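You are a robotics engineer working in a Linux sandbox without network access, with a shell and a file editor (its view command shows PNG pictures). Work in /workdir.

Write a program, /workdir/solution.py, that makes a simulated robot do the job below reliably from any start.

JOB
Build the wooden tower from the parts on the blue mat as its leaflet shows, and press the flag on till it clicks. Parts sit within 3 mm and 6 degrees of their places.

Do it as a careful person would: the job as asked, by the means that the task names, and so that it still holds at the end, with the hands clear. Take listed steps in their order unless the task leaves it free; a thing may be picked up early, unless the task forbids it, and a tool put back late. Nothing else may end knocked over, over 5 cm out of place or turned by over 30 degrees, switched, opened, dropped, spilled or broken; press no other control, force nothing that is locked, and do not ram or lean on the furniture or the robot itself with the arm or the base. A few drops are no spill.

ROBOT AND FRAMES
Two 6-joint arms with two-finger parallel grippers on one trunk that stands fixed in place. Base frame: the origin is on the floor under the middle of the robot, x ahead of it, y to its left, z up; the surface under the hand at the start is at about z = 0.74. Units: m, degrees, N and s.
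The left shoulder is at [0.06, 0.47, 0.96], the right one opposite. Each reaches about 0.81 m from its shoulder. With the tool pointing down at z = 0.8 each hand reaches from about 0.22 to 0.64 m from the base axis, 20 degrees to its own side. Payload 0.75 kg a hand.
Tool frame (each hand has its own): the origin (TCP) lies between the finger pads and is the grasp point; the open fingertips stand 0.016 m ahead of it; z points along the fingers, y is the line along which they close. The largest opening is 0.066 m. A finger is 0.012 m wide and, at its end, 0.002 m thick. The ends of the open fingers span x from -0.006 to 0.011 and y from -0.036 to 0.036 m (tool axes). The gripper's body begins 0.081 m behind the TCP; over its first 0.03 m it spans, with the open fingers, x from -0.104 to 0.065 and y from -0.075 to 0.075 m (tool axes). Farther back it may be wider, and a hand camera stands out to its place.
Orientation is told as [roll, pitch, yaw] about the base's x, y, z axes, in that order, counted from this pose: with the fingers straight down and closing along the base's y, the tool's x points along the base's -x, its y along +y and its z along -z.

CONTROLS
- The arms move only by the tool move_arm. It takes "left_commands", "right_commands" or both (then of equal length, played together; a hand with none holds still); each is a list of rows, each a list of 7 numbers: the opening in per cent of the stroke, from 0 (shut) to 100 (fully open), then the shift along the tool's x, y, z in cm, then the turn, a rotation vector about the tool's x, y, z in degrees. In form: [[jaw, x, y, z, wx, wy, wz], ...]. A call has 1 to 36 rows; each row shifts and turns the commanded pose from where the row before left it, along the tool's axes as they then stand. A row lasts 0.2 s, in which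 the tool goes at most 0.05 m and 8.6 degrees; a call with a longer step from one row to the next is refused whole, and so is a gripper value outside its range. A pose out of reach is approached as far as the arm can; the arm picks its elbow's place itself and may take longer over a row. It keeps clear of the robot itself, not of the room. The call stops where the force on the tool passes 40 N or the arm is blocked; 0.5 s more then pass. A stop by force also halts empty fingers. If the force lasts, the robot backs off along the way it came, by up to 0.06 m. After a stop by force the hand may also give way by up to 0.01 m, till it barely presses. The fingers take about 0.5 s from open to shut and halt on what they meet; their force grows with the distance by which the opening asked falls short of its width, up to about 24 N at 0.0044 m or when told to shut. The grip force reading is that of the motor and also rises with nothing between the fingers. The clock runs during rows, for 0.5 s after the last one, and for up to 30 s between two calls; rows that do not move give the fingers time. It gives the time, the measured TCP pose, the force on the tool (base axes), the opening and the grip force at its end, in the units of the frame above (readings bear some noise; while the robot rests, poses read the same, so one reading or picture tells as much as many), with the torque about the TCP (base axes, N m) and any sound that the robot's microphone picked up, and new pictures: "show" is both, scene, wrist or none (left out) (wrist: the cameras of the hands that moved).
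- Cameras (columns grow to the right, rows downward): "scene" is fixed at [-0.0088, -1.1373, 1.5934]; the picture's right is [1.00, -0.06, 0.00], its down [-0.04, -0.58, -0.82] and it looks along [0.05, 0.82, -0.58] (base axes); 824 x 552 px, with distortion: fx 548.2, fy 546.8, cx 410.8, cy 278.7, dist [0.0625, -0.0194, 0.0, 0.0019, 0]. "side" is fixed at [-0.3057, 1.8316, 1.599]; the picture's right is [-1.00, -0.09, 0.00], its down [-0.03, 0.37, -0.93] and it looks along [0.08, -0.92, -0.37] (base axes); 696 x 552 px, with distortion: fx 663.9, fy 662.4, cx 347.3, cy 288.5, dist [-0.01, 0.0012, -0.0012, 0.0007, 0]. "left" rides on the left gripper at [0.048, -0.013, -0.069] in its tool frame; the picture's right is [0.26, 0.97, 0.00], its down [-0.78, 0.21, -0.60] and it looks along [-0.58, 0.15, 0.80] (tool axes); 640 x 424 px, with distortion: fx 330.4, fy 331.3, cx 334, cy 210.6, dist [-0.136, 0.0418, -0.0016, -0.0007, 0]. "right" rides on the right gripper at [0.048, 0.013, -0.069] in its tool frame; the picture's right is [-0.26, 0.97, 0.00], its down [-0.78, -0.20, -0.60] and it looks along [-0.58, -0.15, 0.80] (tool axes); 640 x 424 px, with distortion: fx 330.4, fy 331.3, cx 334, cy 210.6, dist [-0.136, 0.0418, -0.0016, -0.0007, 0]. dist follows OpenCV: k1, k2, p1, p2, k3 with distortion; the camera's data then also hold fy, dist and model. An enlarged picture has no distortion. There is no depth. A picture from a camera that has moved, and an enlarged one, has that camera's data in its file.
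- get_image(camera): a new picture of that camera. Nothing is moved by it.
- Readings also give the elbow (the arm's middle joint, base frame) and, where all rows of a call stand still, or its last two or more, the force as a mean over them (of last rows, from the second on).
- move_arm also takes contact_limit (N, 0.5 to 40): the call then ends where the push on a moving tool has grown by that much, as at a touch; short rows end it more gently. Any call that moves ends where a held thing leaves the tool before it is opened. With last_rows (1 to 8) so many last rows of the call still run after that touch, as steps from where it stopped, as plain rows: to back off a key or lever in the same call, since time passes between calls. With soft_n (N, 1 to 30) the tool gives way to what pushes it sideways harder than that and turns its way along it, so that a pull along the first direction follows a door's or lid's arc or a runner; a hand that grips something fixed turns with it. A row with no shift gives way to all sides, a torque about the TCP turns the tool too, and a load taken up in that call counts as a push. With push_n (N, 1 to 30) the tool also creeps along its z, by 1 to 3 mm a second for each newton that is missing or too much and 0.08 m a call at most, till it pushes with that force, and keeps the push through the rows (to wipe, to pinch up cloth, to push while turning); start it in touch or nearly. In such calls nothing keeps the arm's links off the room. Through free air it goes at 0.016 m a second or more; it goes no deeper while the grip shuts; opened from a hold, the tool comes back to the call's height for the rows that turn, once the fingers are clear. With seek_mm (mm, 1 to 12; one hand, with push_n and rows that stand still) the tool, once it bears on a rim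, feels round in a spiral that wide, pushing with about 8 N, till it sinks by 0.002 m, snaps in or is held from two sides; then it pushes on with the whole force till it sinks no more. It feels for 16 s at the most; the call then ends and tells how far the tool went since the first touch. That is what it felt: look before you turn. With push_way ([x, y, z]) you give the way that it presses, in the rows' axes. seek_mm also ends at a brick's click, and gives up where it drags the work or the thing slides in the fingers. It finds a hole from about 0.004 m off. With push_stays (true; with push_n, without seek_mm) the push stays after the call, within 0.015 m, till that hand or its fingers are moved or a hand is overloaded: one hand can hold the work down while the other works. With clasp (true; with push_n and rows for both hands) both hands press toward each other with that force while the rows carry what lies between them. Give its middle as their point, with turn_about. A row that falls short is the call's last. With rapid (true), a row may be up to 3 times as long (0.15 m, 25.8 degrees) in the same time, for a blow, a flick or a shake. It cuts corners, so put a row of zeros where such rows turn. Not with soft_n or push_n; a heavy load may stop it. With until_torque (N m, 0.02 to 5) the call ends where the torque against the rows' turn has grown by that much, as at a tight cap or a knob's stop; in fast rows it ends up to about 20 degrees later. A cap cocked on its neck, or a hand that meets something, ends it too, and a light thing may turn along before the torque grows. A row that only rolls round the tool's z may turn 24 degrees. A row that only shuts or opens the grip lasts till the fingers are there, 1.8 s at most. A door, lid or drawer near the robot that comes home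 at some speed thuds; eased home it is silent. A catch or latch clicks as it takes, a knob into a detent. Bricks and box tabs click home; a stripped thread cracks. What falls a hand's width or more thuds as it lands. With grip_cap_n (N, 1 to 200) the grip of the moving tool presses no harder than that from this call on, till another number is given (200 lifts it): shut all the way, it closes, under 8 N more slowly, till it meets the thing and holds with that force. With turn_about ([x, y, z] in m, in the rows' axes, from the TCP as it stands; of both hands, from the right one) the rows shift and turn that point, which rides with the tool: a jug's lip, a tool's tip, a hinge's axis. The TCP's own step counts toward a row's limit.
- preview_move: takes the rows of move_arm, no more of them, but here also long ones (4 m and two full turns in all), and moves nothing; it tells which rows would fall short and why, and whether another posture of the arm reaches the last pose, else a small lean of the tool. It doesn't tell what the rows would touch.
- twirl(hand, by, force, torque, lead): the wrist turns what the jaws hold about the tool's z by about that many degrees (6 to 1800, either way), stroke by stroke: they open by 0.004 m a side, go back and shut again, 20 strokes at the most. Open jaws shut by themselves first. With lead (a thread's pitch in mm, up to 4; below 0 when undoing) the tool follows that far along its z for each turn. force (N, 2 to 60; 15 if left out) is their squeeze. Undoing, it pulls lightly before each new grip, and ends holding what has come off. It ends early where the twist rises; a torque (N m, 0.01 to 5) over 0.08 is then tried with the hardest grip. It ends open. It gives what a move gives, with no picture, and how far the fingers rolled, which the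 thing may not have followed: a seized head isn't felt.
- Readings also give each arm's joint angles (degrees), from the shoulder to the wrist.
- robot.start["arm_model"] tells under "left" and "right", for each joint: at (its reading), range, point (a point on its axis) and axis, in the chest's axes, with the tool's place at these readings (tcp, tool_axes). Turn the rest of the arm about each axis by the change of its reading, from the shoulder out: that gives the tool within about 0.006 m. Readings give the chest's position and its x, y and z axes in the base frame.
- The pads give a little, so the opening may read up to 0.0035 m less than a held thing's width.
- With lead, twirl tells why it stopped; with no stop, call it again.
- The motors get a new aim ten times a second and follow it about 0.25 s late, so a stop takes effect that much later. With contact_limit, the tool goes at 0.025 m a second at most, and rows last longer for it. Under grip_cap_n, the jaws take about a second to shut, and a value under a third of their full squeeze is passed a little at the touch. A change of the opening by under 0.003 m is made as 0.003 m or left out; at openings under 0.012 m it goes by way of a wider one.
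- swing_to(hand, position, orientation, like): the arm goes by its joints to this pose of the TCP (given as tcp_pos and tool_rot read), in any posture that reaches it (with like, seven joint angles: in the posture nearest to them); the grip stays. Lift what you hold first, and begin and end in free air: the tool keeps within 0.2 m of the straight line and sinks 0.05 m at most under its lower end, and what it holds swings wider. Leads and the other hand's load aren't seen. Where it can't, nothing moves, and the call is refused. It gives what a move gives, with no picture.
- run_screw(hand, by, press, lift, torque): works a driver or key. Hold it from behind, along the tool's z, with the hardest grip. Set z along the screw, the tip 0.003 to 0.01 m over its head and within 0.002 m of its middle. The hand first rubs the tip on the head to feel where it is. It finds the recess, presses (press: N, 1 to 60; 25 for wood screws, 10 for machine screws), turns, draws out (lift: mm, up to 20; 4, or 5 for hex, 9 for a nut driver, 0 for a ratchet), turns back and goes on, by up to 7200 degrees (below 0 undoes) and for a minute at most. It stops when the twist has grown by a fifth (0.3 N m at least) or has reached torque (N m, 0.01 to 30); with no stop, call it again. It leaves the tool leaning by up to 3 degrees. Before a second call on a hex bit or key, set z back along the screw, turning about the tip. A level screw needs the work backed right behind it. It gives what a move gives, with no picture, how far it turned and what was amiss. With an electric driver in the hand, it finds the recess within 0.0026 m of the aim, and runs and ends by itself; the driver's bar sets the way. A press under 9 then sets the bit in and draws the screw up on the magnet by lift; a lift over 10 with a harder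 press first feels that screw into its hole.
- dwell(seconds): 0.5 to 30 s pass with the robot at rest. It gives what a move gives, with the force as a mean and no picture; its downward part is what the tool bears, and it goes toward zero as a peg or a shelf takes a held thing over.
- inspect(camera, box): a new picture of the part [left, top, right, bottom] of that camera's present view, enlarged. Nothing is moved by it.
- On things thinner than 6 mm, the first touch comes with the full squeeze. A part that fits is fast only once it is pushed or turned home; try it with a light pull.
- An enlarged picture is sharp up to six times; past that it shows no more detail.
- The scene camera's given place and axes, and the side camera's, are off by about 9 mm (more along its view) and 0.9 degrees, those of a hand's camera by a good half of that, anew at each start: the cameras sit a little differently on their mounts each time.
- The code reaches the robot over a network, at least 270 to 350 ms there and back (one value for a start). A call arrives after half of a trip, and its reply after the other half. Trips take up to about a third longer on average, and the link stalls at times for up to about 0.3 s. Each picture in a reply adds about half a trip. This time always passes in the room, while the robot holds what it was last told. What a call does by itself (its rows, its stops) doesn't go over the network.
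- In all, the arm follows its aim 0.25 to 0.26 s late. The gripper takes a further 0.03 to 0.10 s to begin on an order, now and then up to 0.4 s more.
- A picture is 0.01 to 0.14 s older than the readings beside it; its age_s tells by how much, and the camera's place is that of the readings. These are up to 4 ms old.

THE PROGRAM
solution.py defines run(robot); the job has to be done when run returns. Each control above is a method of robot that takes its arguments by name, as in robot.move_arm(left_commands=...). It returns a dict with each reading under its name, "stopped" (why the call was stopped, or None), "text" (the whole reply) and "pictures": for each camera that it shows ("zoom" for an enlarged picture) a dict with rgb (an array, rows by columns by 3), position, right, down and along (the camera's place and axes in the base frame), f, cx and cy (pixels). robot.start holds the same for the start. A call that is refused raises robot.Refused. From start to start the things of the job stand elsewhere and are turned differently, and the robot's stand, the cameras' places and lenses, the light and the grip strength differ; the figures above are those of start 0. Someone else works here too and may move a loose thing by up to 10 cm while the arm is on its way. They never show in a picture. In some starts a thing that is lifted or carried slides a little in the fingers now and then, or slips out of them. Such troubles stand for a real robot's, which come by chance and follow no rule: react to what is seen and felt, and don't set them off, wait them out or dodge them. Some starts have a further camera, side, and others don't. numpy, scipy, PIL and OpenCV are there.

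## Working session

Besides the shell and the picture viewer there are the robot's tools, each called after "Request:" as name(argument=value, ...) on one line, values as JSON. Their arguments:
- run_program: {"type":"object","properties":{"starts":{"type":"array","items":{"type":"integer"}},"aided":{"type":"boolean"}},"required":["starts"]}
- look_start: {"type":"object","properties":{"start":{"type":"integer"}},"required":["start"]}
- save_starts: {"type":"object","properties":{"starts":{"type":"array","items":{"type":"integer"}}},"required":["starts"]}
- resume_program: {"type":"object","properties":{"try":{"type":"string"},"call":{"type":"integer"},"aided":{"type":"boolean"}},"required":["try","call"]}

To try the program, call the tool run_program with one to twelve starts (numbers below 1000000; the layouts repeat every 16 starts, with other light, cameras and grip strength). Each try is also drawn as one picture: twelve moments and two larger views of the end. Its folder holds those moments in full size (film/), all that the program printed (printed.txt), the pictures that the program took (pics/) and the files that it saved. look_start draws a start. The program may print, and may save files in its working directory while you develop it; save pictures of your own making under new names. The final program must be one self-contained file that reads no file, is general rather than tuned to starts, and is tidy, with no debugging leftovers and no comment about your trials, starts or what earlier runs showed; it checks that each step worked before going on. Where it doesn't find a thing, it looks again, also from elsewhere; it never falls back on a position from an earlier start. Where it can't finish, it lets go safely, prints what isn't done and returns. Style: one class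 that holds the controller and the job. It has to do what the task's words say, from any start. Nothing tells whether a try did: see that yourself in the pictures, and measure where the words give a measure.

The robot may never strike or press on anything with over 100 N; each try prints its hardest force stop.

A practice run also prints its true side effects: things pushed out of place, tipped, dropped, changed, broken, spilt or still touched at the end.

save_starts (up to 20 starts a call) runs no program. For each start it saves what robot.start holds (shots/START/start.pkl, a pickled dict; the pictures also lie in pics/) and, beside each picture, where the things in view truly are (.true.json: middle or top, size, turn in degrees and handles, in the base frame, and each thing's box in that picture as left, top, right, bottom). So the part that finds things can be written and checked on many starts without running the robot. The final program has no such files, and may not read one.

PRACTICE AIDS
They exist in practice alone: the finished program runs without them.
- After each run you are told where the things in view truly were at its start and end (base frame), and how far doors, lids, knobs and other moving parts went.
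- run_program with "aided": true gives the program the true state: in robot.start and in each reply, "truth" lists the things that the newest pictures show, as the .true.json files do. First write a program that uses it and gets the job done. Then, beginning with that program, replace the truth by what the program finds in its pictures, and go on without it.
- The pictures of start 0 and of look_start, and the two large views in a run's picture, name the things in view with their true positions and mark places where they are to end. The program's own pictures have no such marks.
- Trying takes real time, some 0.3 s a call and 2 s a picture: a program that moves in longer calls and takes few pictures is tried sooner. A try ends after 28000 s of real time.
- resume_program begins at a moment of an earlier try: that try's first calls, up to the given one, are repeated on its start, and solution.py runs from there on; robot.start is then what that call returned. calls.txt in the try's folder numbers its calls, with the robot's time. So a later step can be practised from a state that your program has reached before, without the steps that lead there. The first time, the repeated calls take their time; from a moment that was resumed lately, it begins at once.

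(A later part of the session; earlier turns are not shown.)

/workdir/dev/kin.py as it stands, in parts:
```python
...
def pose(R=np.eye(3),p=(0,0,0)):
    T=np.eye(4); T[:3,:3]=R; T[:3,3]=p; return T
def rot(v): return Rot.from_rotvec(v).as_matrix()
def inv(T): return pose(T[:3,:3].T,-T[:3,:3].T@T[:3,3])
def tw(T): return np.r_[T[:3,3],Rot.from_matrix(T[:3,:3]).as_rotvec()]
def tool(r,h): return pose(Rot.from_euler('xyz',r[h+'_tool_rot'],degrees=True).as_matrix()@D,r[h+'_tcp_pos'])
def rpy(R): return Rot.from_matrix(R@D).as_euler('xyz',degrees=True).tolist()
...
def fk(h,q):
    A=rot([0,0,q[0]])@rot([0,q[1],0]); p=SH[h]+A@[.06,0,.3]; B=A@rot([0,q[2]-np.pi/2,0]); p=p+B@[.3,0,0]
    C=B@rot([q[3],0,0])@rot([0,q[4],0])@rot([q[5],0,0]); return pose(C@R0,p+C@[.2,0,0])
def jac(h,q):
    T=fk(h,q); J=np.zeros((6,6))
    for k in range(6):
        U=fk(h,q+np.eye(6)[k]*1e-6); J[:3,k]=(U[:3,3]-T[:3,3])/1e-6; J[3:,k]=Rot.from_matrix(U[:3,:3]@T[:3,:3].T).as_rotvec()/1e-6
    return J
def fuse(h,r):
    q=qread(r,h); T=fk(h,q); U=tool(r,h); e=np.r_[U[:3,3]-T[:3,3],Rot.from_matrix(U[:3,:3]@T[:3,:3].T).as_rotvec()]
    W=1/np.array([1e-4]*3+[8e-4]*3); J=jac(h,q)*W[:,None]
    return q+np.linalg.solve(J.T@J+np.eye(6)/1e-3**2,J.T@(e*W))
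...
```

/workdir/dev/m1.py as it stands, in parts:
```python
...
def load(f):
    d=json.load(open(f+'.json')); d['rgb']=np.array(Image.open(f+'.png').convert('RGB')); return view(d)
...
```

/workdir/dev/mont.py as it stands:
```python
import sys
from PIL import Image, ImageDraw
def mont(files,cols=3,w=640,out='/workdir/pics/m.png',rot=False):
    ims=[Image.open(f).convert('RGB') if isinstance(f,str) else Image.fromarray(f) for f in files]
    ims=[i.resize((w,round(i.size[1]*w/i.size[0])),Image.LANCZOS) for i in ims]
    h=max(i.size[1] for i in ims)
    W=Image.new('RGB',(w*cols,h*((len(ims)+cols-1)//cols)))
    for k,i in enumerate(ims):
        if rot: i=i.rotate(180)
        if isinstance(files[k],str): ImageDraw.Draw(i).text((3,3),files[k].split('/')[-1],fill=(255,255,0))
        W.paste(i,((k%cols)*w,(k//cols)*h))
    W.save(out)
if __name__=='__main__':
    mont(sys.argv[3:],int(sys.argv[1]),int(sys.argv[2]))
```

View /workdir/pics/m.png

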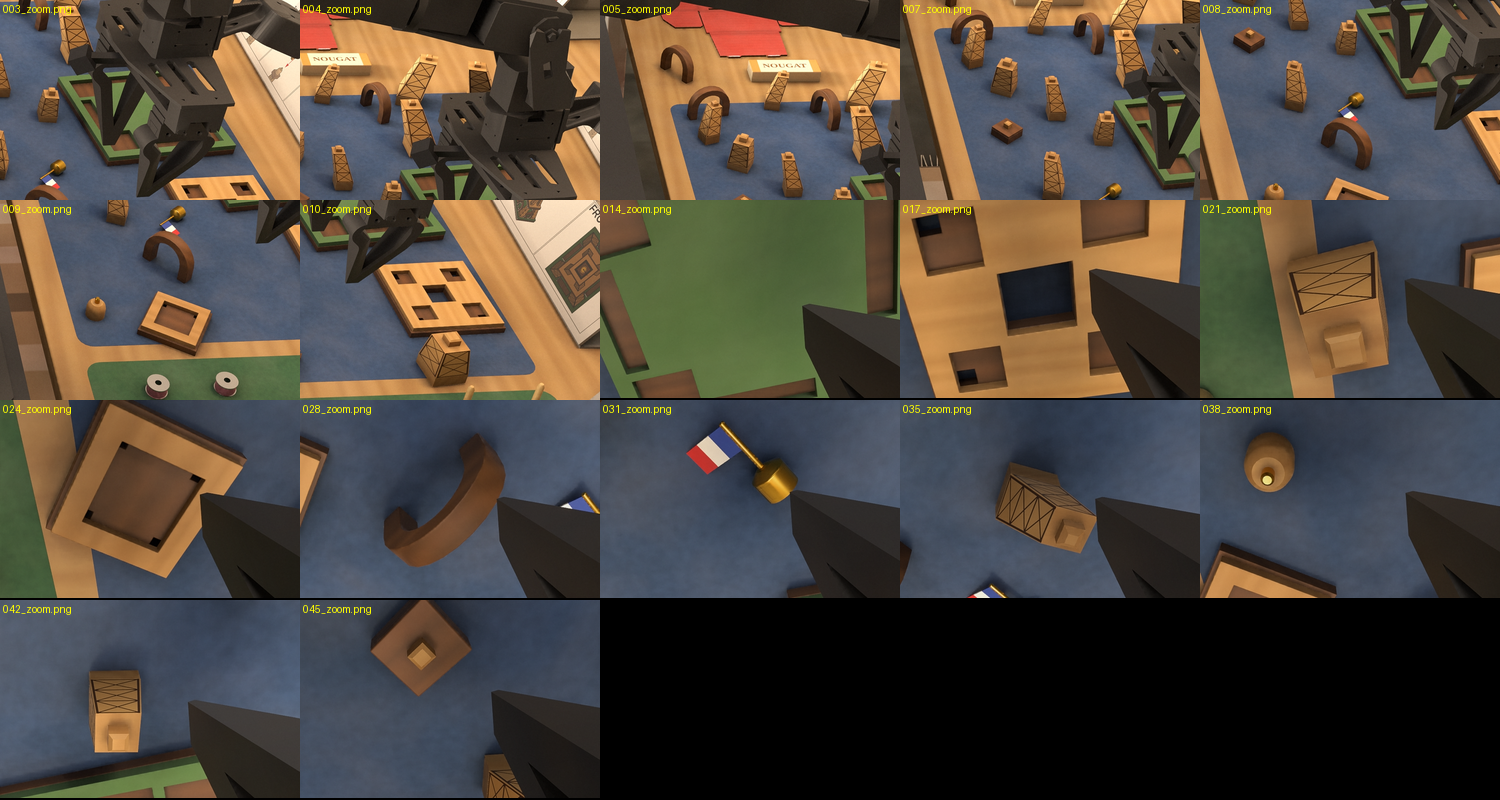

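```bash
cd /workdir; python3 dev/mont.py 3 560 runs/002_start0/pics/*zoom.png runs/002_start0/pics/012_right.png runs/002_start0/pics/015_right.png
```

```text
(no output)
```

View /workdir/pics/m.png

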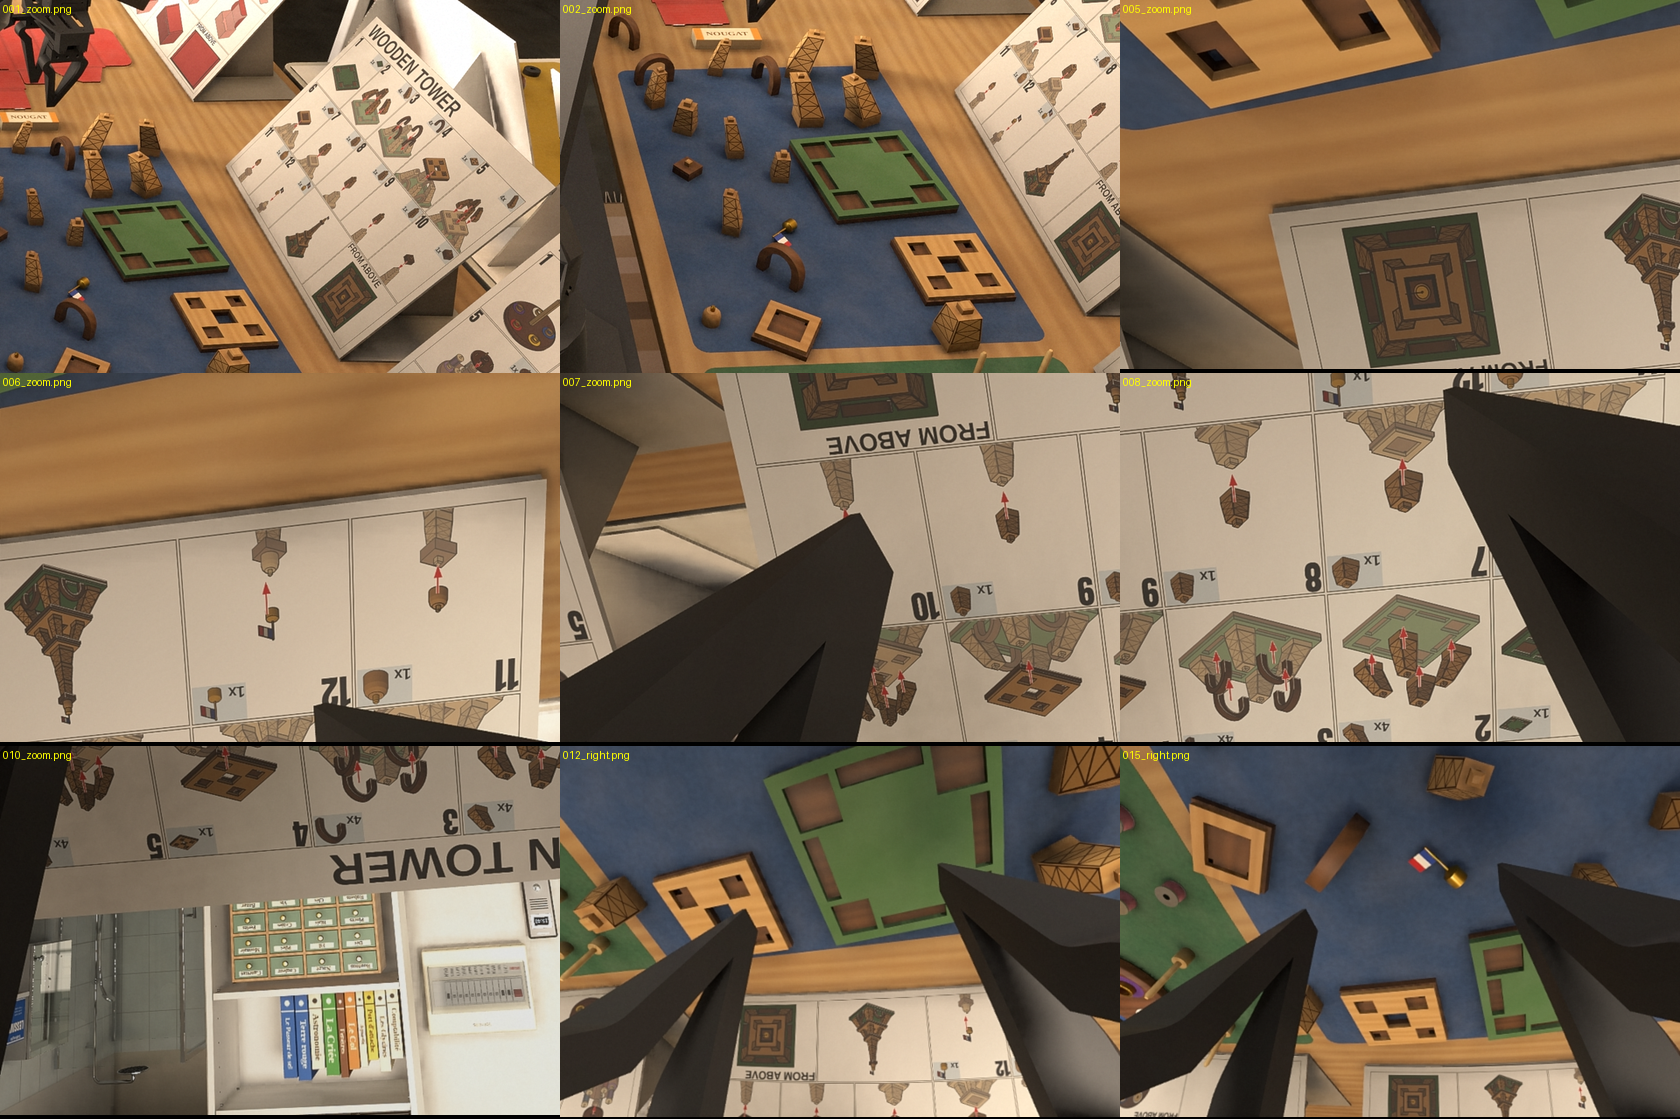

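```bash
cd /workdir; cat > dev/a8.py <<'E'
import sys; sys.path.insert(0,'dev')
from kin import *
np.set_printoptions(precision=2,suppress=True,linewidth=200)
L=pickle.load(open('runs/008_start0/log.pkl','rb')); h='right'
q=np.radians([25,45,40,10,45,20]); T=fk(h,q)
def ik(T,q):
    for k in range(20):
        U=fk(h,q); e=np.r_[T[:3,3]-U[:3,3],Rot.from_matrix(T[:3,:3]@U[:3,:3].T).as_rotvec()]; q=q+np.linalg.solve(jac(h,q),e)
    return q
for n,(ax,s,r) in enumerate(L):
    v=np.zeros(6); v[ax-1]=s; T=T@pose(rot(np.radians(v[3:])),v[:3]/100); q=ik(T,q); qr=fuse(h,r)
    if n<48 or 144<=n<192: print(n,ax,s,np.degrees(q),np.degrees(q-qr),tw(inv(T)@tool(r,h))*([1000]*3+[57.3]*3),r['right_mean force'] if 'right_mean force' in r else r['right_wrist_force'],round(r['time'],1))
print(L[0][2]['text'])
E
python3 dev/a8.py
```

```text
0 1 0.03 [25.01 44.92 40.18 10.   44.9  19.99] [ 0.2  -1.09 -0.08 -0.1  -1.06 -0.16] [11.03 -8.93  9.18  0.98  1.9   0.54] [-16.6, -7.47, -2.86] 3.6
1 1 0.03 [25.03 44.85 40.36 10.01 44.79 19.99] [ 0.21 -1.21  0.12 -0.11 -0.94 -0.14] [10.27 -8.67  9.51  0.85  1.69  0.5 ] [-0.98, -0.41, 1.16] 5.3
2 1 0.03 [25.04 44.77 40.54 10.01 44.69 19.98] [ 0.22 -1.29  0.29 -0.16 -1.04 -0.12] [10.13 -8.6   9.55  0.85  1.69  0.5 ] [-4.71, -1.97, 0.04] 7.0
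3 1 0.03 [25.06 44.69 40.72 10.01 44.59 19.98] [ 0.23 -1.38  0.48 -0.2  -1.17 -0.1 ] [ 9.97 -8.6   9.72  0.78  1.81  0.49] [-4.2, -1.77, -0.04] 8.7
4 1 0.03 [25.07 44.62 40.89 10.01 44.48 19.97] [ 0.25 -1.51  0.63 -0.16 -1.15 -0.13] [ 9.78 -8.87 10.23  0.85  1.69  0.5 ] [-2.82, -1.1, 0.52] 10.6
5 1 0.03 [25.08 44.54 41.07 10.02 44.38 19.97] [ 0.25 -1.57  0.38 -0.18 -1.01 -0.12] [11.31 -9.95 11.57  0.88  1.9   0.55] [9.09, 4.29, 3.26] 12.4
6 1 0.03 [25.1  44.47 41.24 10.02 44.28 19.96] [ 0.25 -1.65  0.53 -0.18 -1.1  -0.13] [11.3  -9.97 11.74  0.88  1.9   0.55] [8.2, 3.62, 2.78] 14.1
7 1 0.03 [25.11 44.4  41.42 10.02 44.18 19.96] [ 0.25 -1.75  0.68 -0.16 -1.15 -0.1 ] [11.16 -9.85 12.13  0.98  1.9   0.54] [7.24, 3.15, 2.59] 15.9
8 1 0.03 [25.13 44.32 41.59 10.02 44.08 19.95] [ 0.26 -1.8   0.62 -0.16 -1.07 -0.09] [ 11.64 -10.38  12.71   0.98   1.9    0.54] [9.96, 4.32, 3.24] 17.6
9 1 0.03 [25.14 44.25 41.76 10.03 43.98 19.95] [ 0.26 -1.87  0.76 -0.16 -1.17 -0.1 ] [ 11.7  -10.38  12.82   0.98   1.9    0.54] [9.3, 4.29, 2.82] 19.3
10 1 0.03 [25.16 44.18 41.93 10.03 43.88 19.94] [ 0.28 -1.93  0.87 -0.2  -1.28 -0.07] [ 11.6  -10.45  12.88   0.92   2.02   0.53] [8.46, 3.7, 2.33] 21.0
11 1 0.03 [25.17 44.11 42.1  10.03 43.78 19.94] [ 0.27 -2.03  1.05 -0.2  -1.35 -0.08] [ 11.54 -10.31  13.2    0.92   2.02   0.53] [7.44, 3.34, 2.29] 22.8
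12 1 -0.03 [25.16 44.18 41.93 10.03 43.88 19.94] [ 0.24 -1.95  0.83 -0.16 -1.22 -0.1 ] [ 11.92 -10.26  13.31   1.02   2.02   0.53] [10.09, 4.54, 2.86] 24.4
13 1 -0.03 [25.14 44.25 41.76 10.03 43.98 19.95] [ 0.22 -1.88  0.64 -0.16 -1.13 -0.09] [ 12.43 -10.33  13.37   1.02   2.02   0.53] [9.29, 4.06, 2.69] 26.1
14 1 -0.03 [25.13 44.32 41.59 10.02 44.08 19.95] [ 0.2  -1.8   0.42 -0.16 -0.98 -0.09] [ 12.95 -10.3   13.48   1.02   2.02   0.53] [8.46, 3.78, 2.17] 27.8
15 1 -0.03 [25.11 44.4  41.42 10.02 44.18 19.96] [ 0.19 -1.68  0.19 -0.17 -0.97 -0.07] [ 13.5  -10.47  13.26   1.06   2.15   0.52] [-3.5, -1.77, -1.37] 29.5
16 1 -0.03 [25.1  44.47 41.24 10.02 44.28 19.96] [ 0.18 -1.62  0.08 -0.21 -0.9  -0.06] [ 13.69 -10.29  13.18   0.96   2.15   0.52] [-7.05, -3.36, -2.44] 31.2
17 1 -0.03 [25.08 44.54 41.07 10.02 44.38 19.97] [ 0.15 -1.54 -0.08 -0.2  -0.8  -0.06] [ 13.87 -10.12  13.09   0.96   2.15   0.52] [-6.43, -2.87, -1.89] 32.9
18 1 -0.03 [25.07 44.62 40.89 10.01 44.48 19.97] [ 0.13 -1.46 -0.23 -0.18 -0.84 -0.03] [ 14.45 -10.2   12.92   0.99   2.19   0.45] [-12.6, -5.12, -3.52] 34.6
19 1 -0.03 [25.06 44.69 40.72 10.01 44.59 19.98] [ 0.11 -1.39 -0.33 -0.18 -0.77 -0.04] [14.52 -9.85 12.76  0.99  2.19  0.45] [-11.29, -4.95, -3.12] 36.4
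20 1 -0.03 [25.04 44.77 40.54 10.01 44.69 19.98] [ 0.1  -1.33 -0.43 -0.18 -0.7  -0.03] [14.55 -9.74 12.63  0.99  2.19  0.45] [-10.28, -4.3, -2.86] 38.2
21 1 -0.03 [25.03 44.85 40.36 10.01 44.79 19.99] [ 0.08 -1.27 -0.12 -0.18 -0.87 -0.04] [12.79 -8.25 10.99  0.85  1.98  0.41] [-12.03, -5.47, -2.23] 39.9
22 1 -0.03 [25.01 44.92 40.18 10.   44.9  19.99] [ 0.07 -1.19 -0.28 -0.19 -0.76 -0.04] [12.95 -8.23 10.99  0.85  1.98  0.41] [-8.67, -4.18, -1.17] 41.5
23 1 -0.03 [25. 45. 40. 10. 45. 20.] [ 0.05 -1.12 -0.48 -0.2  -0.56  0.01] [13.13 -8.12 11.04  0.75  1.9   0.36] [-8.13, -3.98, -0.87] 43.2
24 1 -0.03 [24.99 45.08 39.82 10.   45.1  20.01] [ 0.04 -1.07 -0.6  -0.22 -0.48  0.02] [13.36 -8.13 11.1   0.75  1.9   0.36] [-9.51, -4.37, -1.59] 44.9
25 1 -0.03 [24.97 45.16 39.63  9.99 45.21 20.01] [ 0.04 -1.01 -0.62 -0.22 -0.54  0.02] [13.18 -7.93 10.62  0.75  1.9   0.36] [-15.58, -6.76, -3.69] 46.7
26 1 -0.03 [24.96 45.24 39.45  9.99 45.32 20.02] [ 0.04 -0.92 -0.79 -0.22 -0.44  0.03] [13.26 -7.95 10.51  0.75  1.9   0.36] [-14.41, -6.6, -3.32] 48.3
27 1 -0.03 [24.94 45.32 39.26  9.99 45.42 20.03] [ 0.03 -0.88 -0.9  -0.22 -0.35  0.03] [13.35 -7.95 10.58  0.75  1.9   0.36] [-13.28, -5.95, -3.03] 50.0
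28 1 -0.03 [24.93 45.4  39.08  9.98 45.53 20.03] [ 0.01 -0.8  -1.07 -0.19 -0.2   0.01] [13.45 -7.88 10.51  0.82  1.77  0.37] [-12.38, -5.39, -2.51] 51.7
29 1 -0.03 [24.92 45.48 38.89  9.98 45.64 20.04] [-0.01 -0.76 -1.15 -0.23 -0.2   0.04] [13.71 -7.66 10.54  0.75  1.9   0.36] [-16.35, -7.17, -3.74] 53.4
30 1 -0.03 [24.9  45.56 38.7   9.98 45.75 20.05] [-0.02 -0.72 -1.26 -0.2  -0.08  0.06] [13.8  -7.66 10.6   0.75  1.81  0.31] [-15.2, -6.43, -3.06] 55.1
31 1 -0.03 [24.89 45.64 38.51  9.97 45.86 20.05] [-0.03 -0.76 -0.76 -0.2  -0.4   0.01] [12.1  -6.27  9.16  0.72  1.69  0.32] [-18.35, -7.97, -3.56] 56.8
32 1 -0.03 [24.87 45.73 38.32  9.97 45.97 20.06] [-0.03 -0.71 -0.88 -0.2  -0.32  0.02] [12.17 -6.35  9.18  0.72  1.69  0.32] [-17.35, -7.58, -3.26] 58.5
33 1 -0.03 [24.86 45.81 38.12  9.97 46.08 20.07] [-0.03 -0.67 -0.94 -0.22 -0.31  0.07] [12.18 -6.33  9.01  0.65  1.73  0.26] [-18.31, -8.42, -3.65] 60.2
34 1 -0.03 [24.85 45.89 37.93  9.96 46.19 20.07] [-0.03 -0.63 -1.02 -0.22 -0.26  0.08] [12.27 -6.33  9.07  0.65  1.73  0.26] [-16.88, -7.84, -3.65] 61.9
35 1 -0.03 [24.83 45.98 37.73  9.96 46.3  20.08] [-0.05 -0.92 -0.38 -0.23 -0.63  0.09] [11.76 -5.61  9.28  0.59  1.77  0.19] [-18.54, -8.23, -4.01] 63.6
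36 1 0.03 [24.85 45.89 37.93  9.96 46.19 20.07] [-0.03 -1.03 -0.16 -0.23 -0.72  0.09] [11.31 -5.65  9.4   0.59  1.77  0.19] [-10.1, -4.61, -1.0] 65.2
37 1 0.03 [24.86 45.81 38.12  9.97 46.08 20.07] [-0.02 -1.11  0.01 -0.17 -0.78  0.06] [10.99 -5.8   9.49  0.59  1.77  0.19] [-8.58, -3.9, -0.61] 67.0
38 1 0.03 [24.87 45.73 38.32  9.97 45.97 20.06] [-0.   -1.24  0.26 -0.17 -0.91  0.05] [10.68 -5.86  9.62  0.59  1.77  0.19] [-7.85, -3.67, -0.36] 68.8
39 1 0.03 [24.89 45.64 38.51  9.97 45.86 20.05] [ 0.   -1.33  0.35 -0.12 -0.79  0.02] [10.49 -6.07 10.    0.62  1.52  0.21] [6.69, 2.67, 3.62] 70.5
40 1 0.03 [24.9  45.56 38.7   9.98 45.75 20.05] [ 0.03 -1.44  0.26 -0.16 -0.72  0.03] [11.47 -7.06 11.35  0.65  1.73  0.26] [7.18, 2.97, 3.45] 72.1
41 1 0.03 [24.92 45.48 38.89  9.98 45.64 20.04] [ 0.05 -1.51  0.19 -0.12 -0.66  0.03] [12.17 -7.94 12.1   0.75  1.73  0.25] [9.89, 3.82, 3.17] 73.9
42 1 0.03 [24.93 45.4  39.08  9.98 45.53 20.03] [ 0.05 -1.56  0.22 -0.14 -0.74  0.01] [12.5  -8.04 12.33  0.75  1.81  0.31] [9.95, 4.43, 3.41] 75.7
43 1 0.03 [24.94 45.32 39.26  9.99 45.42 20.03] [ 0.07 -1.65  0.39 -0.14 -0.84  0.  ] [12.38 -8.26 12.48  0.75  1.81  0.31] [9.05, 3.74, 2.77] 77.4
44 1 0.03 [24.96 45.24 39.45  9.99 45.32 20.02] [ 0.08 -1.72  0.53 -0.13 -0.9  -0.  ] [12.28 -8.33 12.54  0.75  1.81  0.31] [8.04, 3.65, 2.92] 79.1
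45 1 0.03 [24.97 45.16 39.63  9.99 45.21 20.01] [ 0.09 -1.8   0.01 -0.12 -0.63 -0.02] [ 15.01 -10.45  15.12   0.99   2.11   0.4 ] [14.31, 6.28, 2.8] 80.8
46 1 0.03 [24.99 45.08 39.82 10.   45.1  20.01] [ 0.1  -1.86  0.16 -0.12 -0.73 -0.02] [ 14.79 -10.43  15.06   0.99   2.11   0.4 ] [13.52, 5.9, 2.39] 82.5
47 1 0.03 [25. 45. 40. 10. 45. 20.] [ 0.11 -1.93  0.32 -0.11 -0.85 -0.03] [ 14.63 -10.45  15.06   0.99   2.11   0.4 ] [12.04, 5.45, 2.43] 84.2
144 5 0.06 [24.99 45.05 39.87 10.03 45.13 19.98] [ 0.07 -1.18 -0.78 -0.18 -0.3   0.07] [14.41 -9.45 12.63  0.89  1.96  0.35] [-10.27, -4.68, -3.0] 249.6
145 5 0.06 [24.98 45.11 39.75 10.05 45.26 19.97] [ 0.06 -1.12 -0.88 -0.15 -0.17  0.06] [14.19 -9.38 12.58  0.89  1.9   0.35] [-10.01, -4.19, -2.81] 251.3
146 5 0.06 [24.97 45.16 39.62 10.08 45.39 19.95] [ 0.04 -1.09 -0.94 -0.1  -0.04  0.05] [13.99 -9.23 12.58  0.89  1.76  0.3 ] [-6.95, -3.21, -2.08] 253.0
147 5 0.06 [24.96 45.22 39.49 10.11 45.52 19.94] [ 0.03 -1.03 -1.07 -0.07  0.09  0.04] [13.91 -9.19 12.53  0.89  1.7   0.3 ] [-8.09, -4.04, -2.08] 254.8
148 5 0.06 [24.95 45.28 39.36 10.13 45.65 19.92] [ 0.04 -0.94 -1.18 -0.05  0.2   0.03] [13.47 -9.17 12.2   0.89  1.64  0.3 ] [-8.06, -4.0, -2.2] 256.5
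149 5 0.06 [24.94 45.33 39.23 10.16 45.78 19.91] [ 0.03 -0.91 -1.25 -0.06  0.32  0.03] [13.41 -9.04 12.2   0.79  1.58  0.3 ] [-7.17, -3.61, -1.79] 258.2
150 5 0.06 [24.93 45.39 39.1  10.18 45.91 19.89] [ 0.03 -0.83 -0.86 -0.02 -0.24 -0.02] [12.08 -7.88 10.07  0.83  1.65  0.29] [-16.21, -7.32, -3.65] 259.8
151 5 0.06 [24.92 45.45 38.97 10.21 46.04 19.88] [ 0.01 -0.81 -0.9   0.03 -0.11 -0.03] [11.88 -7.73 10.06  0.83  1.5   0.23] [-15.49, -7.28, -3.54] 261.5
152 5 0.06 [24.91 45.5  38.83 10.24 46.18 19.86] [ 0.01 -0.78 -0.96  0.06 -0.01 -0.04] [11.67 -7.66 10.01  0.83  1.44  0.23] [-14.41, -6.73, -3.29] 263.2
153 5 0.06 [24.9  45.56 38.7  10.26 46.31 19.85] [-0.01 -0.73 -1.07  0.08  0.14 -0.06] [11.53 -7.55 10.06  0.83  1.38  0.23] [-13.28, -5.68, -2.67] 264.9
154 5 0.06 [24.89 45.62 38.57 10.29 46.44 19.83] [-0.01 -0.71 -1.14  0.07  0.26 -0.05] [11.45 -7.57 10.14  0.73  1.32  0.24] [-12.16, -5.48, -1.83] 266.6
155 5 0.06 [24.88 45.68 38.43 10.31 46.58 19.82] [-0.02 -0.68 -1.24  0.09  0.41 -0.07] [11.3  -7.52 10.32  0.73  1.26  0.24] [-11.26, -5.24, -2.26] 268.4
156 5 -0.06 [24.89 45.62 38.57 10.29 46.44 19.83] [-0.01 -0.75 -1.08  0.08  0.28 -0.1 ] [11.31 -7.52 10.31  0.79  1.28  0.3 ] [-10.21, -4.91, -1.69] 270.1
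157 5 -0.06 [24.9  45.56 38.7  10.26 46.31 19.85] [-0.   -0.85 -0.88  0.06  0.13 -0.09] [11.26 -7.45 10.4   0.79  1.34  0.3 ] [-9.37, -4.64, -1.77] 271.8
158 5 -0.06 [24.91 45.5  38.83 10.24 46.18 19.86] [ 0.01 -0.9  -0.75  0.03 -0.01 -0.08] [11.27 -7.45 10.39  0.79  1.4   0.3 ] [-8.53, -4.02, -1.89] 273.5
159 5 -0.06 [24.92 45.45 38.97 10.21 46.04 19.88] [ 0.02 -0.97 -0.6   0.01 -0.13 -0.06] [11.21 -7.46 10.44  0.79  1.46  0.3 ] [-8.28, -4.02, -1.64] 275.2
160 5 -0.06 [24.93 45.39 39.1  10.18 45.91 19.89] [ 0.03 -1.03 -0.47 -0.02 -0.26 -0.05] [11.22 -7.46 10.43  0.79  1.52  0.3 ] [-7.57, -3.38, -0.98] 276.9
161 5 -0.06 [24.94 45.33 39.23 10.16 45.78 19.91] [ 0.04 -1.1  -0.33 -0.05 -0.38 -0.03] [11.22 -7.53 10.55  0.79  1.58  0.3 ] [-7.3, -3.28, -1.36] 278.6
162 5 -0.06 [24.95 45.28 39.36 10.13 45.65 19.92] [ 0.05 -1.2  -0.12 -0.07 -0.55 -0.02] [11.25 -7.44 10.58  0.79  1.64  0.3 ] [-6.57, -2.86, -0.74] 280.2
163 5 -0.06 [24.96 45.22 39.49 10.11 45.52 19.94] [ 0.06 -1.27  0.01 -0.1  -0.68 -0.01] [11.32 -7.48 10.63  0.79  1.7   0.3 ] [-5.76, -3.17, -1.18] 281.9
164 5 -0.06 [24.97 45.16 39.62 10.08 45.39 19.95] [ 0.07 -1.33  0.15 -0.12 -0.8   0.01] [11.26 -7.5  10.68  0.79  1.76  0.3 ] [-5.46, -2.28, -0.62] 283.6
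165 5 -0.06 [24.98 45.11 39.75 10.05 45.26 19.97] [ 0.08 -1.39  0.28 -0.15 -0.93  0.03] [11.34 -7.54 10.74  0.79  1.82  0.3 ] [-5.08, -2.49, -0.67] 285.3
166 5 -0.06 [24.99 45.05 39.87 10.03 45.13 19.98] [ 0.08 -1.48 -0.21 -0.19 -0.21  0.08] [12.78 -8.91 13.24  0.72  1.63  0.32] [2.04, 1.19, 1.14] 287.0
167 5 -0.06 [25. 45. 40. 10. 45. 20.] [ 0.09 -1.55 -0.16 -0.2  -0.34  0.06] [13.33 -9.18 13.61  0.82  1.77  0.37] [11.3, 5.62, 3.02] 288.7
168 5 -0.06 [25.01 44.95 40.13  9.97 44.87 20.02] [ 0.1  -1.57 -0.11 -0.23 -0.44  0.08] [13.53 -9.34 13.61  0.82  1.83  0.37] [10.31, 4.75, 2.61] 290.4
169 5 -0.06 [25.02 44.89 40.25  9.95 44.74 20.03] [ 0.11 -1.64  0.01 -0.26 -0.57  0.1 ] [13.67 -9.42 13.72  0.82  1.89  0.37] [9.43, 4.58, 2.49] 292.0
170 5 -0.06 [25.03 44.84 40.38  9.92 44.61 20.05] [ 0.12 -1.69  0.12 -0.3  -0.71  0.17] [13.83 -9.44 13.71  0.75  1.99  0.31] [8.53, 4.16, 2.27] 293.7
171 5 -0.06 [25.04 44.79 40.5   9.89 44.49 20.07] [ 0.12 -1.69  0.15 -0.33 -0.77  0.19] [13.85 -9.38 13.57  0.75  2.05  0.31] [5.19, 2.01, 1.13] 295.4
172 5 -0.06 [25.05 44.73 40.63  9.86 44.36 20.08] [ 0.13 -1.73  0.26 -0.36 -0.91  0.2 ] [13.94 -9.36 13.49  0.75  2.11  0.31] [4.28, 2.21, 0.92] 297.1
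173 5 -0.06 [25.06 44.68 40.75  9.84 44.23 20.1 ] [ 0.14 -1.78  0.38 -0.39 -1.04  0.22] [13.95 -9.36 13.47  0.75  2.17  0.31] [4.09, 1.83, 0.99] 298.7
174 5 -0.06 [25.07 44.63 40.87  9.81 44.1  20.12] [ 0.15 -1.84  0.5  -0.41 -1.16  0.24] [14.03 -9.41 13.52  0.75  2.23  0.31] [3.77, 1.76, 0.83] 300.4
175 5 -0.06 [25.08 44.58 40.99  9.78 43.97 20.14] [ 0.16 -1.92 -0.64 -0.43  0.04  0.31] [ 17.94 -12.73  18.22   0.98   2.21   0.43] [17.02, 7.69, 2.34] 302.1
176 5 -0.06 [25.09 44.52 41.11  9.75 43.85 20.16] [ 0.15 -1.92 -0.6  -0.06 -0.06  0.29] [ 17.71 -13.3   18.07   1.25   2.19   0.19] [2.74, 0.89, -1.95] 303.8
177 5 -0.06 [25.1  44.47 41.24  9.72 43.72 20.18] [ 0.16 -1.97 -0.42 -0.13 -0.22  0.32] [ 17.47 -13.13  17.8    1.15   2.25   0.19] [1.84, 0.5, -1.96] 305.5
178 5 -0.06 [25.11 44.42 41.36  9.69 43.59 20.19] [ 0.17 -1.97 -0.29 -0.13 -0.35  0.36] [ 17.01 -12.92  17.3    1.15   2.22   0.13] [2.18, 0.69, -1.91] 307.2
179 5 -0.06 [25.12 44.37 41.48  9.67 43.47 20.21] [ 0.17 -2.01 -0.15 -0.15 -0.47  0.37] [ 16.85 -12.71  17.14   1.15   2.28   0.13] [2.41, 0.63, -1.51] 308.8
180 5 0.06 [25.11 44.42 41.36  9.69 43.59 20.19] [ 0.15 -1.93 -0.3  -0.12 -0.34  0.34] [ 16.85 -12.56  17.07   1.15   2.22   0.13] [2.43, 0.6, -1.76] 310.6
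181 5 0.06 [25.1  44.47 41.24  9.72 43.72 20.18] [ 0.13 -1.85 -0.42 -0.07 -0.24  0.27] [ 16.71 -12.41  16.84   1.15   2.16   0.14] [2.69, 0.48, -1.37] 312.3
182 5 0.06 [25.09 44.52 41.11  9.75 43.85 20.16] [ 0.13 -1.82 -0.55 -0.06 -0.1   0.31] [ 16.89 -12.54  17.04   1.15   2.1    0.14] [14.05, 6.19, 1.92] 314.0
183 5 0.06 [25.08 44.58 40.99  9.78 43.97 20.14] [ 0.11 -1.73 -0.74 -0.01  0.05  0.23] [ 16.95 -12.52  17.     1.15   2.04   0.14] [15.15, 6.69, 2.3] 315.7
184 5 0.06 [25.07 44.63 40.87  9.81 44.1  20.12] [ 0.08 -1.65 -0.91  0.02  0.21  0.21] [ 17.03 -12.35  16.86   1.15   1.98   0.14] [13.99, 5.91, 1.96] 317.4
185 5 0.06 [25.06 44.68 40.75  9.84 44.23 20.1 ] [ 0.07 -1.53 -1.09  0.02  0.27  0.17] [ 17.12 -12.12  16.61   1.15   2.01   0.19] [0.71, 0.56, -1.75] 319.1
186 5 0.06 [25.05 44.73 40.63  9.86 44.36 20.08] [ 0.05 -1.49 -1.14  0.08  0.4   0.16] [ 16.78 -11.88  16.48   1.15   1.86   0.14] [6.49, 3.25, -0.04] 320.9
187 5 0.06 [25.04 44.79 40.5   9.89 44.49 20.07] [ 0.05 -1.38 -0.67  0.18 -0.37  0.16] [ 15.41 -10.81  13.86   1.16   2.01  -0.  ] [-7.11, -3.58, -2.95] 322.6
188 5 0.06 [25.03 44.84 40.38  9.92 44.61 20.05] [ 0.04 -1.32 -0.76  0.21 -0.24  0.14] [ 15.07 -10.57  13.73   1.16   1.95  -0.  ] [-11.12, -5.11, -3.8] 324.3
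189 5 0.06 [25.02 44.89 40.25  9.95 44.74 20.03] [ 0.03 -1.33 -0.78  0.24 -0.06  0.11] [ 14.65 -10.47  13.92   1.12   1.76   0.01] [-9.79, -4.53, -3.06] 325.9
190 5 0.06 [25.01 44.95 40.13  9.97 44.87 20.02] [ 0.03 -1.27 -0.9   0.19  0.15  0.09] [ 14.24 -10.25  13.85   1.09   1.66   0.08] [6.87, 3.21, 1.41] 327.6
191 5 0.06 [25. 45. 40. 10. 45. 20.] [ 0.02 -1.21 -1.04  0.21  0.27  0.07] [ 14.36 -10.28  13.87   1.09   1.6    0.08] [7.91, 3.39, 1.87] 329.3
time: 3.6
left_tcp_pos: [0.3975, 0.2335, 1.0124]
left_tool_rot: [0.9, 1.1, -0.2]
left_wrist_force: [-1.1, 1.3, -0.9]
left_mean force: [-1.16, 1.11, -0.59]
left_ft_torque: [-0.04, -0.04, -0.04]
left_width: 0.0661
left_grip_force: 0.1
left_joint angles: [35.1, 11.6, 0.0, 84.1, -0.1, 85.8, 34.9]
left_elbow: [0.1571, 0.402, 1.242]
right_tcp_pos: [0.689, -0.1514, 1.0125]
right_tool_rot: [32.2, -38.7, -10.8]
right_wrist_force: [-16.4, -8.7, -2.6]
right_mean force: [-16.6, -7.47, -2.86]
right_ft_torque: [0.0, 0.05, -0.1]
right_width: 0.0661
right_grip_force: 0.0
right_joint angles: [24.8, 46.1, 0.0, 40.2, 10.1, 45.9, 20.1]
right_elbow: [0.2938, -0.3621, 1.1248]
right joints allow a turn about the tool's z of: [150.0, -190.0]
chest position: [0.0001, -0.0001, 0.9601]
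chest axes: [[1.0, 0.0, 0.0], [0.0, 1.0, 0.0], [0.0, 0.0, 1.0]]
```

```bash
cd /workdir; cat >> dev/kin.py <<'E'
def ik(h,T,q):
    for k in range(30):
        U=fk(h,q); e=np.r_[T[:3,3]-U[:3,3],Rot.from_matrix(T[:3,:3]@U[:3,:3].T).as_rotvec()]; d=np.linalg.solve(jac(h,q),e); q=q+d*min(1,.3/abs(d).max())
        if abs(e).max()<1e-9: break
    return q
def chain(h,qs,jaw=100):
    Ts=[fk(h,q) for q in qs]
    return [[jaw]+(tw(inv(a)@b)*([100]*3+[180/np.pi]*3)).tolist() for a,b in zip(Ts,Ts[1:])]
E
cat dev/kin.py > solution.py; cat >> solution.py <<'E'
def run(robot):
    log=[]; h='right'; T=pose(rot([0,0,.9])@rot([0,-.3,0])@D,[.42,-.05,.88]); q=ik(h,T,np.radians([45,20,80,5,80,10])); print(np.degrees(q))
    robot.swing_to(hand=h,position=T[:3,3].tolist(),orientation=rpy(T[:3,:3]))
    S={'q':q}
    def send(qs,tag):
        qs=[S['q']]+list(qs); r=robot.move_arm(right_commands=chain(h,qs+[qs[-1]]*2)); r.pop('pictures',0); S['q']=qs[-1]; log.append((tag,qs[-1],r))
    d=np.radians([1,1,-1,1,1,1.])
    for mode in 'abcd':
        send([q-d*1.5,q-d*3],'pre'); send([q-d*2,q-d,q],mode)
        for k in range(1,17):
            u=q+d*.04*k
            if mode=='a': send([u],mode)
            if mode=='b': send([u-np.radians([0,.7,0,0,0,0]),u],mode)
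            if mode=='c': send([u-np.radians([0,0,0,0,0,3]),u],mode)
            if mode=='d': send([u-d*1.0,u-d*2,u-d*1.0,u],mode)
    pickle.dump(log,open('log.pkl','wb'))
E
```

```text
(no output)
```

Request:
run_program(starts=[0], aided=true)

```text
start 0: the program ran to its end; ended at 129 s after 73 calls; force stops 0; side effects: none; picture: runs/009_start0/film.png
truly, at the start (base frame, m): tower base middle [0.533, -0.097, 0.747], turned -84.0 degrees; large tower leg middle [0.558, 0.03, 0.773], turned -66.0 degrees; large tower leg middle [0.601, 0.135, 0.773], turned -17.0 degrees; large tower leg middle [0.487, 0.033, 0.773], turned -90.0 degrees; large tower leg middle [0.518, 0.142, 0.773], turned 158.0 degrees; tower arch middle [0.374, -0.262, 0.762], turned 128.0 degrees; tower arch middle [0.307, 0.128, 0.762], turned -170.0 degrees; tower arch middle [0.458, 0.114, 0.762], turned -74.0 degrees; tower arch middle [0.282, 0.233, 0.762], turned 124.0 degrees; large tower deck middle [0.568, -0.262, 0.746], turned -88.0 degrees; small tower leg middle [0.299, 0.076, 0.766], turned -161.0 degrees; small tower leg middle [0.339, -0.179, 0.766], turned -114.0 degrees; small tower leg middle [0.4, 0.149, 0.766], turned 164.0 degrees; small tower leg middle [0.375, -0.037, 0.766], turned -93.0 degrees; small tower deck middle [0.36, -0.345, 0.746], turned 147.0 degrees; wide tower shaft middle [0.531, -0.361, 0.765], turned 96.0 degrees
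truly, at the end (base frame, m): tower base middle [0.533, -0.097, 0.747], turned -84.0 degrees; large tower leg middle [0.558, 0.03, 0.773], turned -66.0 degrees; large tower leg middle [0.601, 0.135, 0.773], turned -17.0 degrees; large tower leg middle [0.487, 0.033, 0.773], turned -90.0 degrees; large tower leg middle [0.518, 0.142, 0.773], turned 158.0 degrees; tower arch middle [0.374, -0.262, 0.762], turned 128.0 degrees; tower arch middle [0.307, 0.128, 0.762], turned -170.0 degrees; tower arch middle [0.458, 0.114, 0.762], turned -74.0 degrees; tower arch middle [0.282, 0.233, 0.762], turned 124.0 degrees; large tower deck middle [0.568, -0.262, 0.746], turned -88.0 degrees; small tower leg middle [0.299, 0.076, 0.766], turned -161.0 degrees; small tower leg middle [0.339, -0.179, 0.766], turned -114.0 degrees; small tower leg middle [0.4, 0.149, 0.766], turned 164.0 degrees; small tower leg middle [0.375, -0.037, 0.766], turned -93.0 degrees; small tower deck middle [0.36, -0.345, 0.746], turned 147.0 degrees; wide tower shaft middle [0.531, -0.361, 0.765], turned 96.0 degrees
[49.13949967 33.08805707 77.91530541  0.91199822 51.825938   -2.88213016]
```

```bash
cd /workdir; cat > dev/a9.py <<'E'
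import sys; sys.path.insert(0,'dev')
from kin import *
np.set_printoptions(precision=2,suppress=True,linewidth=200)
L=pickle.load(open(sys.argv[1]+'/log.pkl','rb')); h='right'
for tag,q,r in L:
    qr=fuse(h,r); print(tag,np.degrees(q-qr),(tool(r,h)[:3,3]-fk(h,q)[:3,3])*1000,np.array(r['right_mean force']))
E
python3 dev/a9.py runs/009_start0
```

```text
pre [-0.23 -2.04 -0.01 -0.22 -0.47 -0.39] [ -5.01  -1.26 -20.13] [ 9.08  9.92 -2.33]
a [ 0.26 -0.46 -1.05  0.18  0.1   0.24] [ -1.7  -6.5 -10.5] [-7.48 -9.15  0.22]
a [ 0.29 -0.43 -1.08  0.22  0.17  0.27] [ -1.34  -6.64 -10.21] [-6.72 -9.13  0.39]
a [ 0.29 -0.63 -0.74  0.19 -0.31  0.28] [ -1.47  -6.68 -10.62] [-6.05 -8.26  0.52]
a [ 0.31 -0.64 -0.67  0.24 -0.29  0.3 ] [ -0.91  -6.52 -10.33] [-6.1  -8.11  0.78]
a [ 0.29 -0.62 -0.68  0.29 -0.24  0.26] [ -0.84  -6.35 -10.14] [-3.34 -5.64  1.23]
a [ 0.33 -0.59 -0.71 -0.14 -0.17  0.3 ] [-1.37 -5.79 -9.96] [-3.27 -4.66  1.21]
a [ 0.35 -0.57 -0.73 -0.1  -0.12  0.33] [-1.01 -5.93 -9.87] [-3.18 -4.34  1.02]
a [ 0.37 -0.56 -0.75 -0.05 -0.05  0.36] [-0.74 -6.07 -9.78] [-6.83 -8.31  0.82]
a [ 0.39 -0.52 -0.73 -0.02 -0.07  0.39] [-0.37 -6.1  -9.29] [-5.88 -7.64  0.85]
a [ 0.37 -0.65 -0.67  0.04 -0.34  0.34] [ -1.    -6.74 -10.5 ] [-6.58 -9.04  0.12]
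a [ 0.4  -0.64 -0.65  0.04 -0.33  0.4 ] [ -0.63  -6.77 -10.21] [-6.14 -8.11  0.38]
a [ 0.29 -0.61 -0.67  0.06 -0.3   0.27] [ -1.37  -6.21 -10.02] [-5.71 -8.77  1.08]
a [ 0.32 -0.61 -0.65  0.1  -0.28  0.31] [-1.   -6.25 -9.84] [-5.67 -7.66  0.97]
a [ 0.35 -0.56 -0.69  0.13 -0.2   0.29] [-0.63 -6.38 -9.55] [-6.07 -7.94  1.05]
a [ 0.26 -0.57 -0.65  0.2  -0.17  0.16] [-0.96 -5.72 -9.36] [-3.57 -5.67  1.04]
a [ 0.29 -0.54 -0.68  0.24 -0.12  0.2 ] [-0.58 -5.95 -9.27] [-2.9  -5.37  1.24]
a [ 0.3  -0.75 -0.58  0.26 -0.36  0.18] [ -0.81  -6.48 -10.88] [-6.94 -9.67  0.45]
pre [-0.06 -2.09 -0.17 -0.27 -0.25 -0.09] [ -4.11  -2.46 -21.33] [ 8.02  9.25 -2.41]
b [ 0.24 -0.64 -0.6   0.13 -0.48  0.11] [ -1.8  -6.1 -10.1] [-6.54 -8.35  0.49]
b [ 0.26 -0.69 -0.59 -0.05 -0.09  0.1 ] [ -1.24  -4.94 -10.21] [-1.34 -2.61  1.13]
b [ 0.27 -0.66 -0.62  0.24 -0.14 -0.15] [ -0.67  -5.78 -10.12] [-3.36 -5.58  0.68]
b [ 0.31 -0.65 -0.57 -0.1  -0.04  0.11] [-0.71 -4.92 -9.63] [-2.17 -3.    1.06]
b [ 0.29 -0.63 -0.59  0.18  0.05 -0.15] [-0.14 -5.15 -9.44] [-0.82 -2.29  1.5 ]
b [ 0.32 -0.67 -0.6  -0.02 -0.38 -0.08] [ -1.37  -6.09 -10.26] [-6.29 -7.39  0.65]
b [ 0.31 -0.67 -0.61 -0.06 -0.01 -0.  ] [-0.71 -5.13 -9.97] [-1.07 -2.04  1.16]
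b [ 0.33 -0.64 -0.61 -0.03  0.19  0.03] [-0.04 -4.77 -9.58] [-0.83 -1.22  1.26]
b [ 0.37 -0.59 -0.68 -0.07 -0.28  0.1 ] [-1.07 -6.4  -9.89] [-3.89 -5.67  1.19]
b [ 0.34 -0.61 -0.6  -0.01  0.18 -0.05] [ 0.1  -4.84 -9.2 ] [-0.69 -2.28  1.65]
b [ 0.32 -0.61 -0.65  0.09 -0.3  -0.  ] [-1.03 -6.27 -9.91] [-5.82 -8.3   0.64]
b [ 0.28 -0.66 -0.54 -0.05 -0.27 -0.04] [-1.17 -5.31 -9.72] [-3.87 -5.22  1.2 ]
b [ 0.3  -0.69 -0.63  0.1  -0.25 -0.1 ] [ -1.1   -6.05 -10.44] [-5.86 -7.82  1.03]
b [ 0.31 -0.71 -0.58  0.04  0.09 -0.09] [ -0.23  -4.98 -10.15] [-1.52 -2.14  1.2 ]
b [ 0.32 -0.67 -0.43  0.07  0.03 -0.07] [ 0.34 -4.62 -8.96] [-1.96 -2.99  1.62]
b [ 0.29 -0.74 -0.48 -0.08 -0.12 -0.  ] [ -0.78  -4.85 -10.07] [-3.9  -5.2   1.37]
b [ 0.27 -0.77 -0.49  0.05 -0.26  0.03] [ -1.01  -5.38 -10.48] [-5.29 -7.51  0.73]
pre [-0.14 -2.36  0.28 -0.09 -0.41 -0.29] [ -3.21  -1.16 -21.43] [ 8.41  9.15 -2.24]
c [ 0.27 -0.74 -0.65  0.32 -0.17  0.21] [ -0.8  -6.2 -11.1] [-7.37 -8.86  0.37]
c [ 0.27 -0.76 -0.59  0.13 -0.26  0.3 ] [ -1.24  -5.84 -11.01] [-6.38 -8.28  0.38]
c [ 0.3  -0.83 -0.38 -0.02 -0.42  0.24] [ -0.97  -5.38 -10.62] [-7.2  -8.97  0.11]
c [ 0.33 -0.8  -0.43 -0.16 -0.21  0.25] [ -0.81  -5.02 -10.43] [-2.88 -4.16  1.08]
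c [ 0.3  -0.93 -0.41 -0.03  0.15  0.27] [  0.06  -4.25 -11.14] [-2.68 -4.63  1.03]
c [ 0.34 -0.87 -0.47 -0.12 -0.02  0.5 ] [ -0.37  -4.99 -11.16] [-0.42 -1.79  0.99]
c [ 0.37 -0.88 -0.38 -0.17 -0.56  0.66] [ -1.11  -6.03 -11.17] [-5.59 -7.59  0.7 ]
c [ 0.3  -0.87 -0.35 -0.01 -0.14  0.36] [ -0.24  -4.67 -10.48] [-1.66 -2.87  1.34]
c [ 0.34 -0.84 -0.38 -0.06 -0.25  0.43] [ -0.37  -5.2  -10.49] [-2.86 -4.42  1.25]
c [ 0.27 -0.87 -0.31 -0.03 -0.48  0.41] [ -1.1   -5.14 -10.6 ] [-5.45 -7.63  0.7 ]
c [ 0.29 -0.84 -0.36 -0.03 -0.33  0.51] [ -0.83  -5.07 -10.51] [-5.36 -7.36  1.54]
c [ 0.33 -0.9  -0.32 -0.04 -0.35  0.51] [ -0.47  -5.21 -10.82] [-5.66 -7.4   0.98]
c [ 0.29 -0.85 -0.39 -0.07 -0.25  0.39] [ -0.9   -4.95 -10.64] [-4.35 -5.92  1.13]
c [ 0.33 -0.91 -0.31 -0.04 -0.57  0.53] [ -1.03  -5.78 -11.05] [-7.   -9.34  0.62]
c [ 0.33 -0.89 -0.32 -0.04 -0.51  0.41] [ -0.86  -5.72 -10.96] [-5.68 -7.48  0.21]
c [ 0.31 -0.88 -0.27 -0.   -0.22  0.53] [ -0.08  -4.75 -10.27] [-4.78 -6.65  1.1 ]
c [ 0.31 -0.89 -0.29 -0.19 -0.3   0.32] [ -0.71  -4.58 -10.48] [-3.5  -5.67  1.37]
pre [-0.1  -2.2  -0.01 -0.28 -0.21 -0.26] [ -3.81  -1.56 -21.43] [ 8.8  10.02 -2.5 ]
d [ 0.18 -0.71 -0.73  0.29  0.01  0.26] [ -1.4  -5.4 -11.1] [-7.1  -8.86  0.78]
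d [ 0.23 -0.71 -0.84 -0.01  0.06  0.33] [ -1.84  -5.44 -11.61] [-6.8  -8.22  0.61]
d [ 0.22 -0.63 -0.83  0.07 -0.07  0.09] [ -1.97  -5.78 -10.92] [-6.59 -8.57 -0.12]
d [ 0.06 -0.86 -0.32  0.03 -0.4  -0.1 ] [ -2.41  -3.72 -10.53] [-7.05 -8.97  0.54]
d [ 0.21 -0.77 -0.31  0.18 -0.42  0.25] [-0.94 -4.85 -9.64] [-6.68 -8.37  0.2 ]
d [ 0.21 -0.88 -0.19  0.1  -0.66  0.06] [ -1.27  -4.89 -10.16] [-6.63 -8.68  0.22]
d [ 0.3  -0.83 -0.69 -0.04 -0.03  0.5 ] [ -1.21  -5.63 -11.97] [-5.15 -7.2  -0.35]
d [ 0.33 -0.73 -0.52  0.06 -0.52  0.4 ] [ -1.24  -6.47 -10.58] [-7.14 -8.76  0.09]
d [ 0.32 -0.77 -0.58 -0.   -0.4   0.4 ] [ -1.37  -6.3  -11.09] [-6.56 -8.76 -0.15]
d [ 0.27 -0.68 -0.61  0.12 -0.22  0.18] [ -1.1   -5.74 -10.3 ] [-6.98 -8.63  0.29]
d [ 0.33 -0.79 -0.41 -0.14 -0.62  0.16] [ -1.53  -5.97 -10.51] [-6.85 -8.38 -0.27]
d [ 0.32 -1.04 -0.17 -0.14 -0.57  0.54] [ -0.87  -5.11 -11.52] [-7.12 -8.88  0.51]
d [ 0.43 -0.77 -0.51 -0.01 -0.5   0.63] [ -0.6   -6.85 -10.84] [-6.56 -8.55  0.6 ]
d [ 0.26 -0.7  -0.6   0.13 -0.27  0.29] [ -1.23  -5.88 -10.45] [-6.45 -8.38  0.49]
d [ 0.3  -0.92 -0.29  0.06 -0.57  0.18] [ -0.86  -5.72 -10.96] [-7.06 -9.41  0.53]
d [ 0.26 -0.88 -0.37  0.19 -0.42  0.14] [ -0.88  -5.65 -10.97] [-6.52 -8.62 -0.17]
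d [ 0.15 -0.96 -0.2   0.24 -0.66  0.1 ] [ -1.61  -5.08 -11.08] [-6.9  -8.72  0.18]
```

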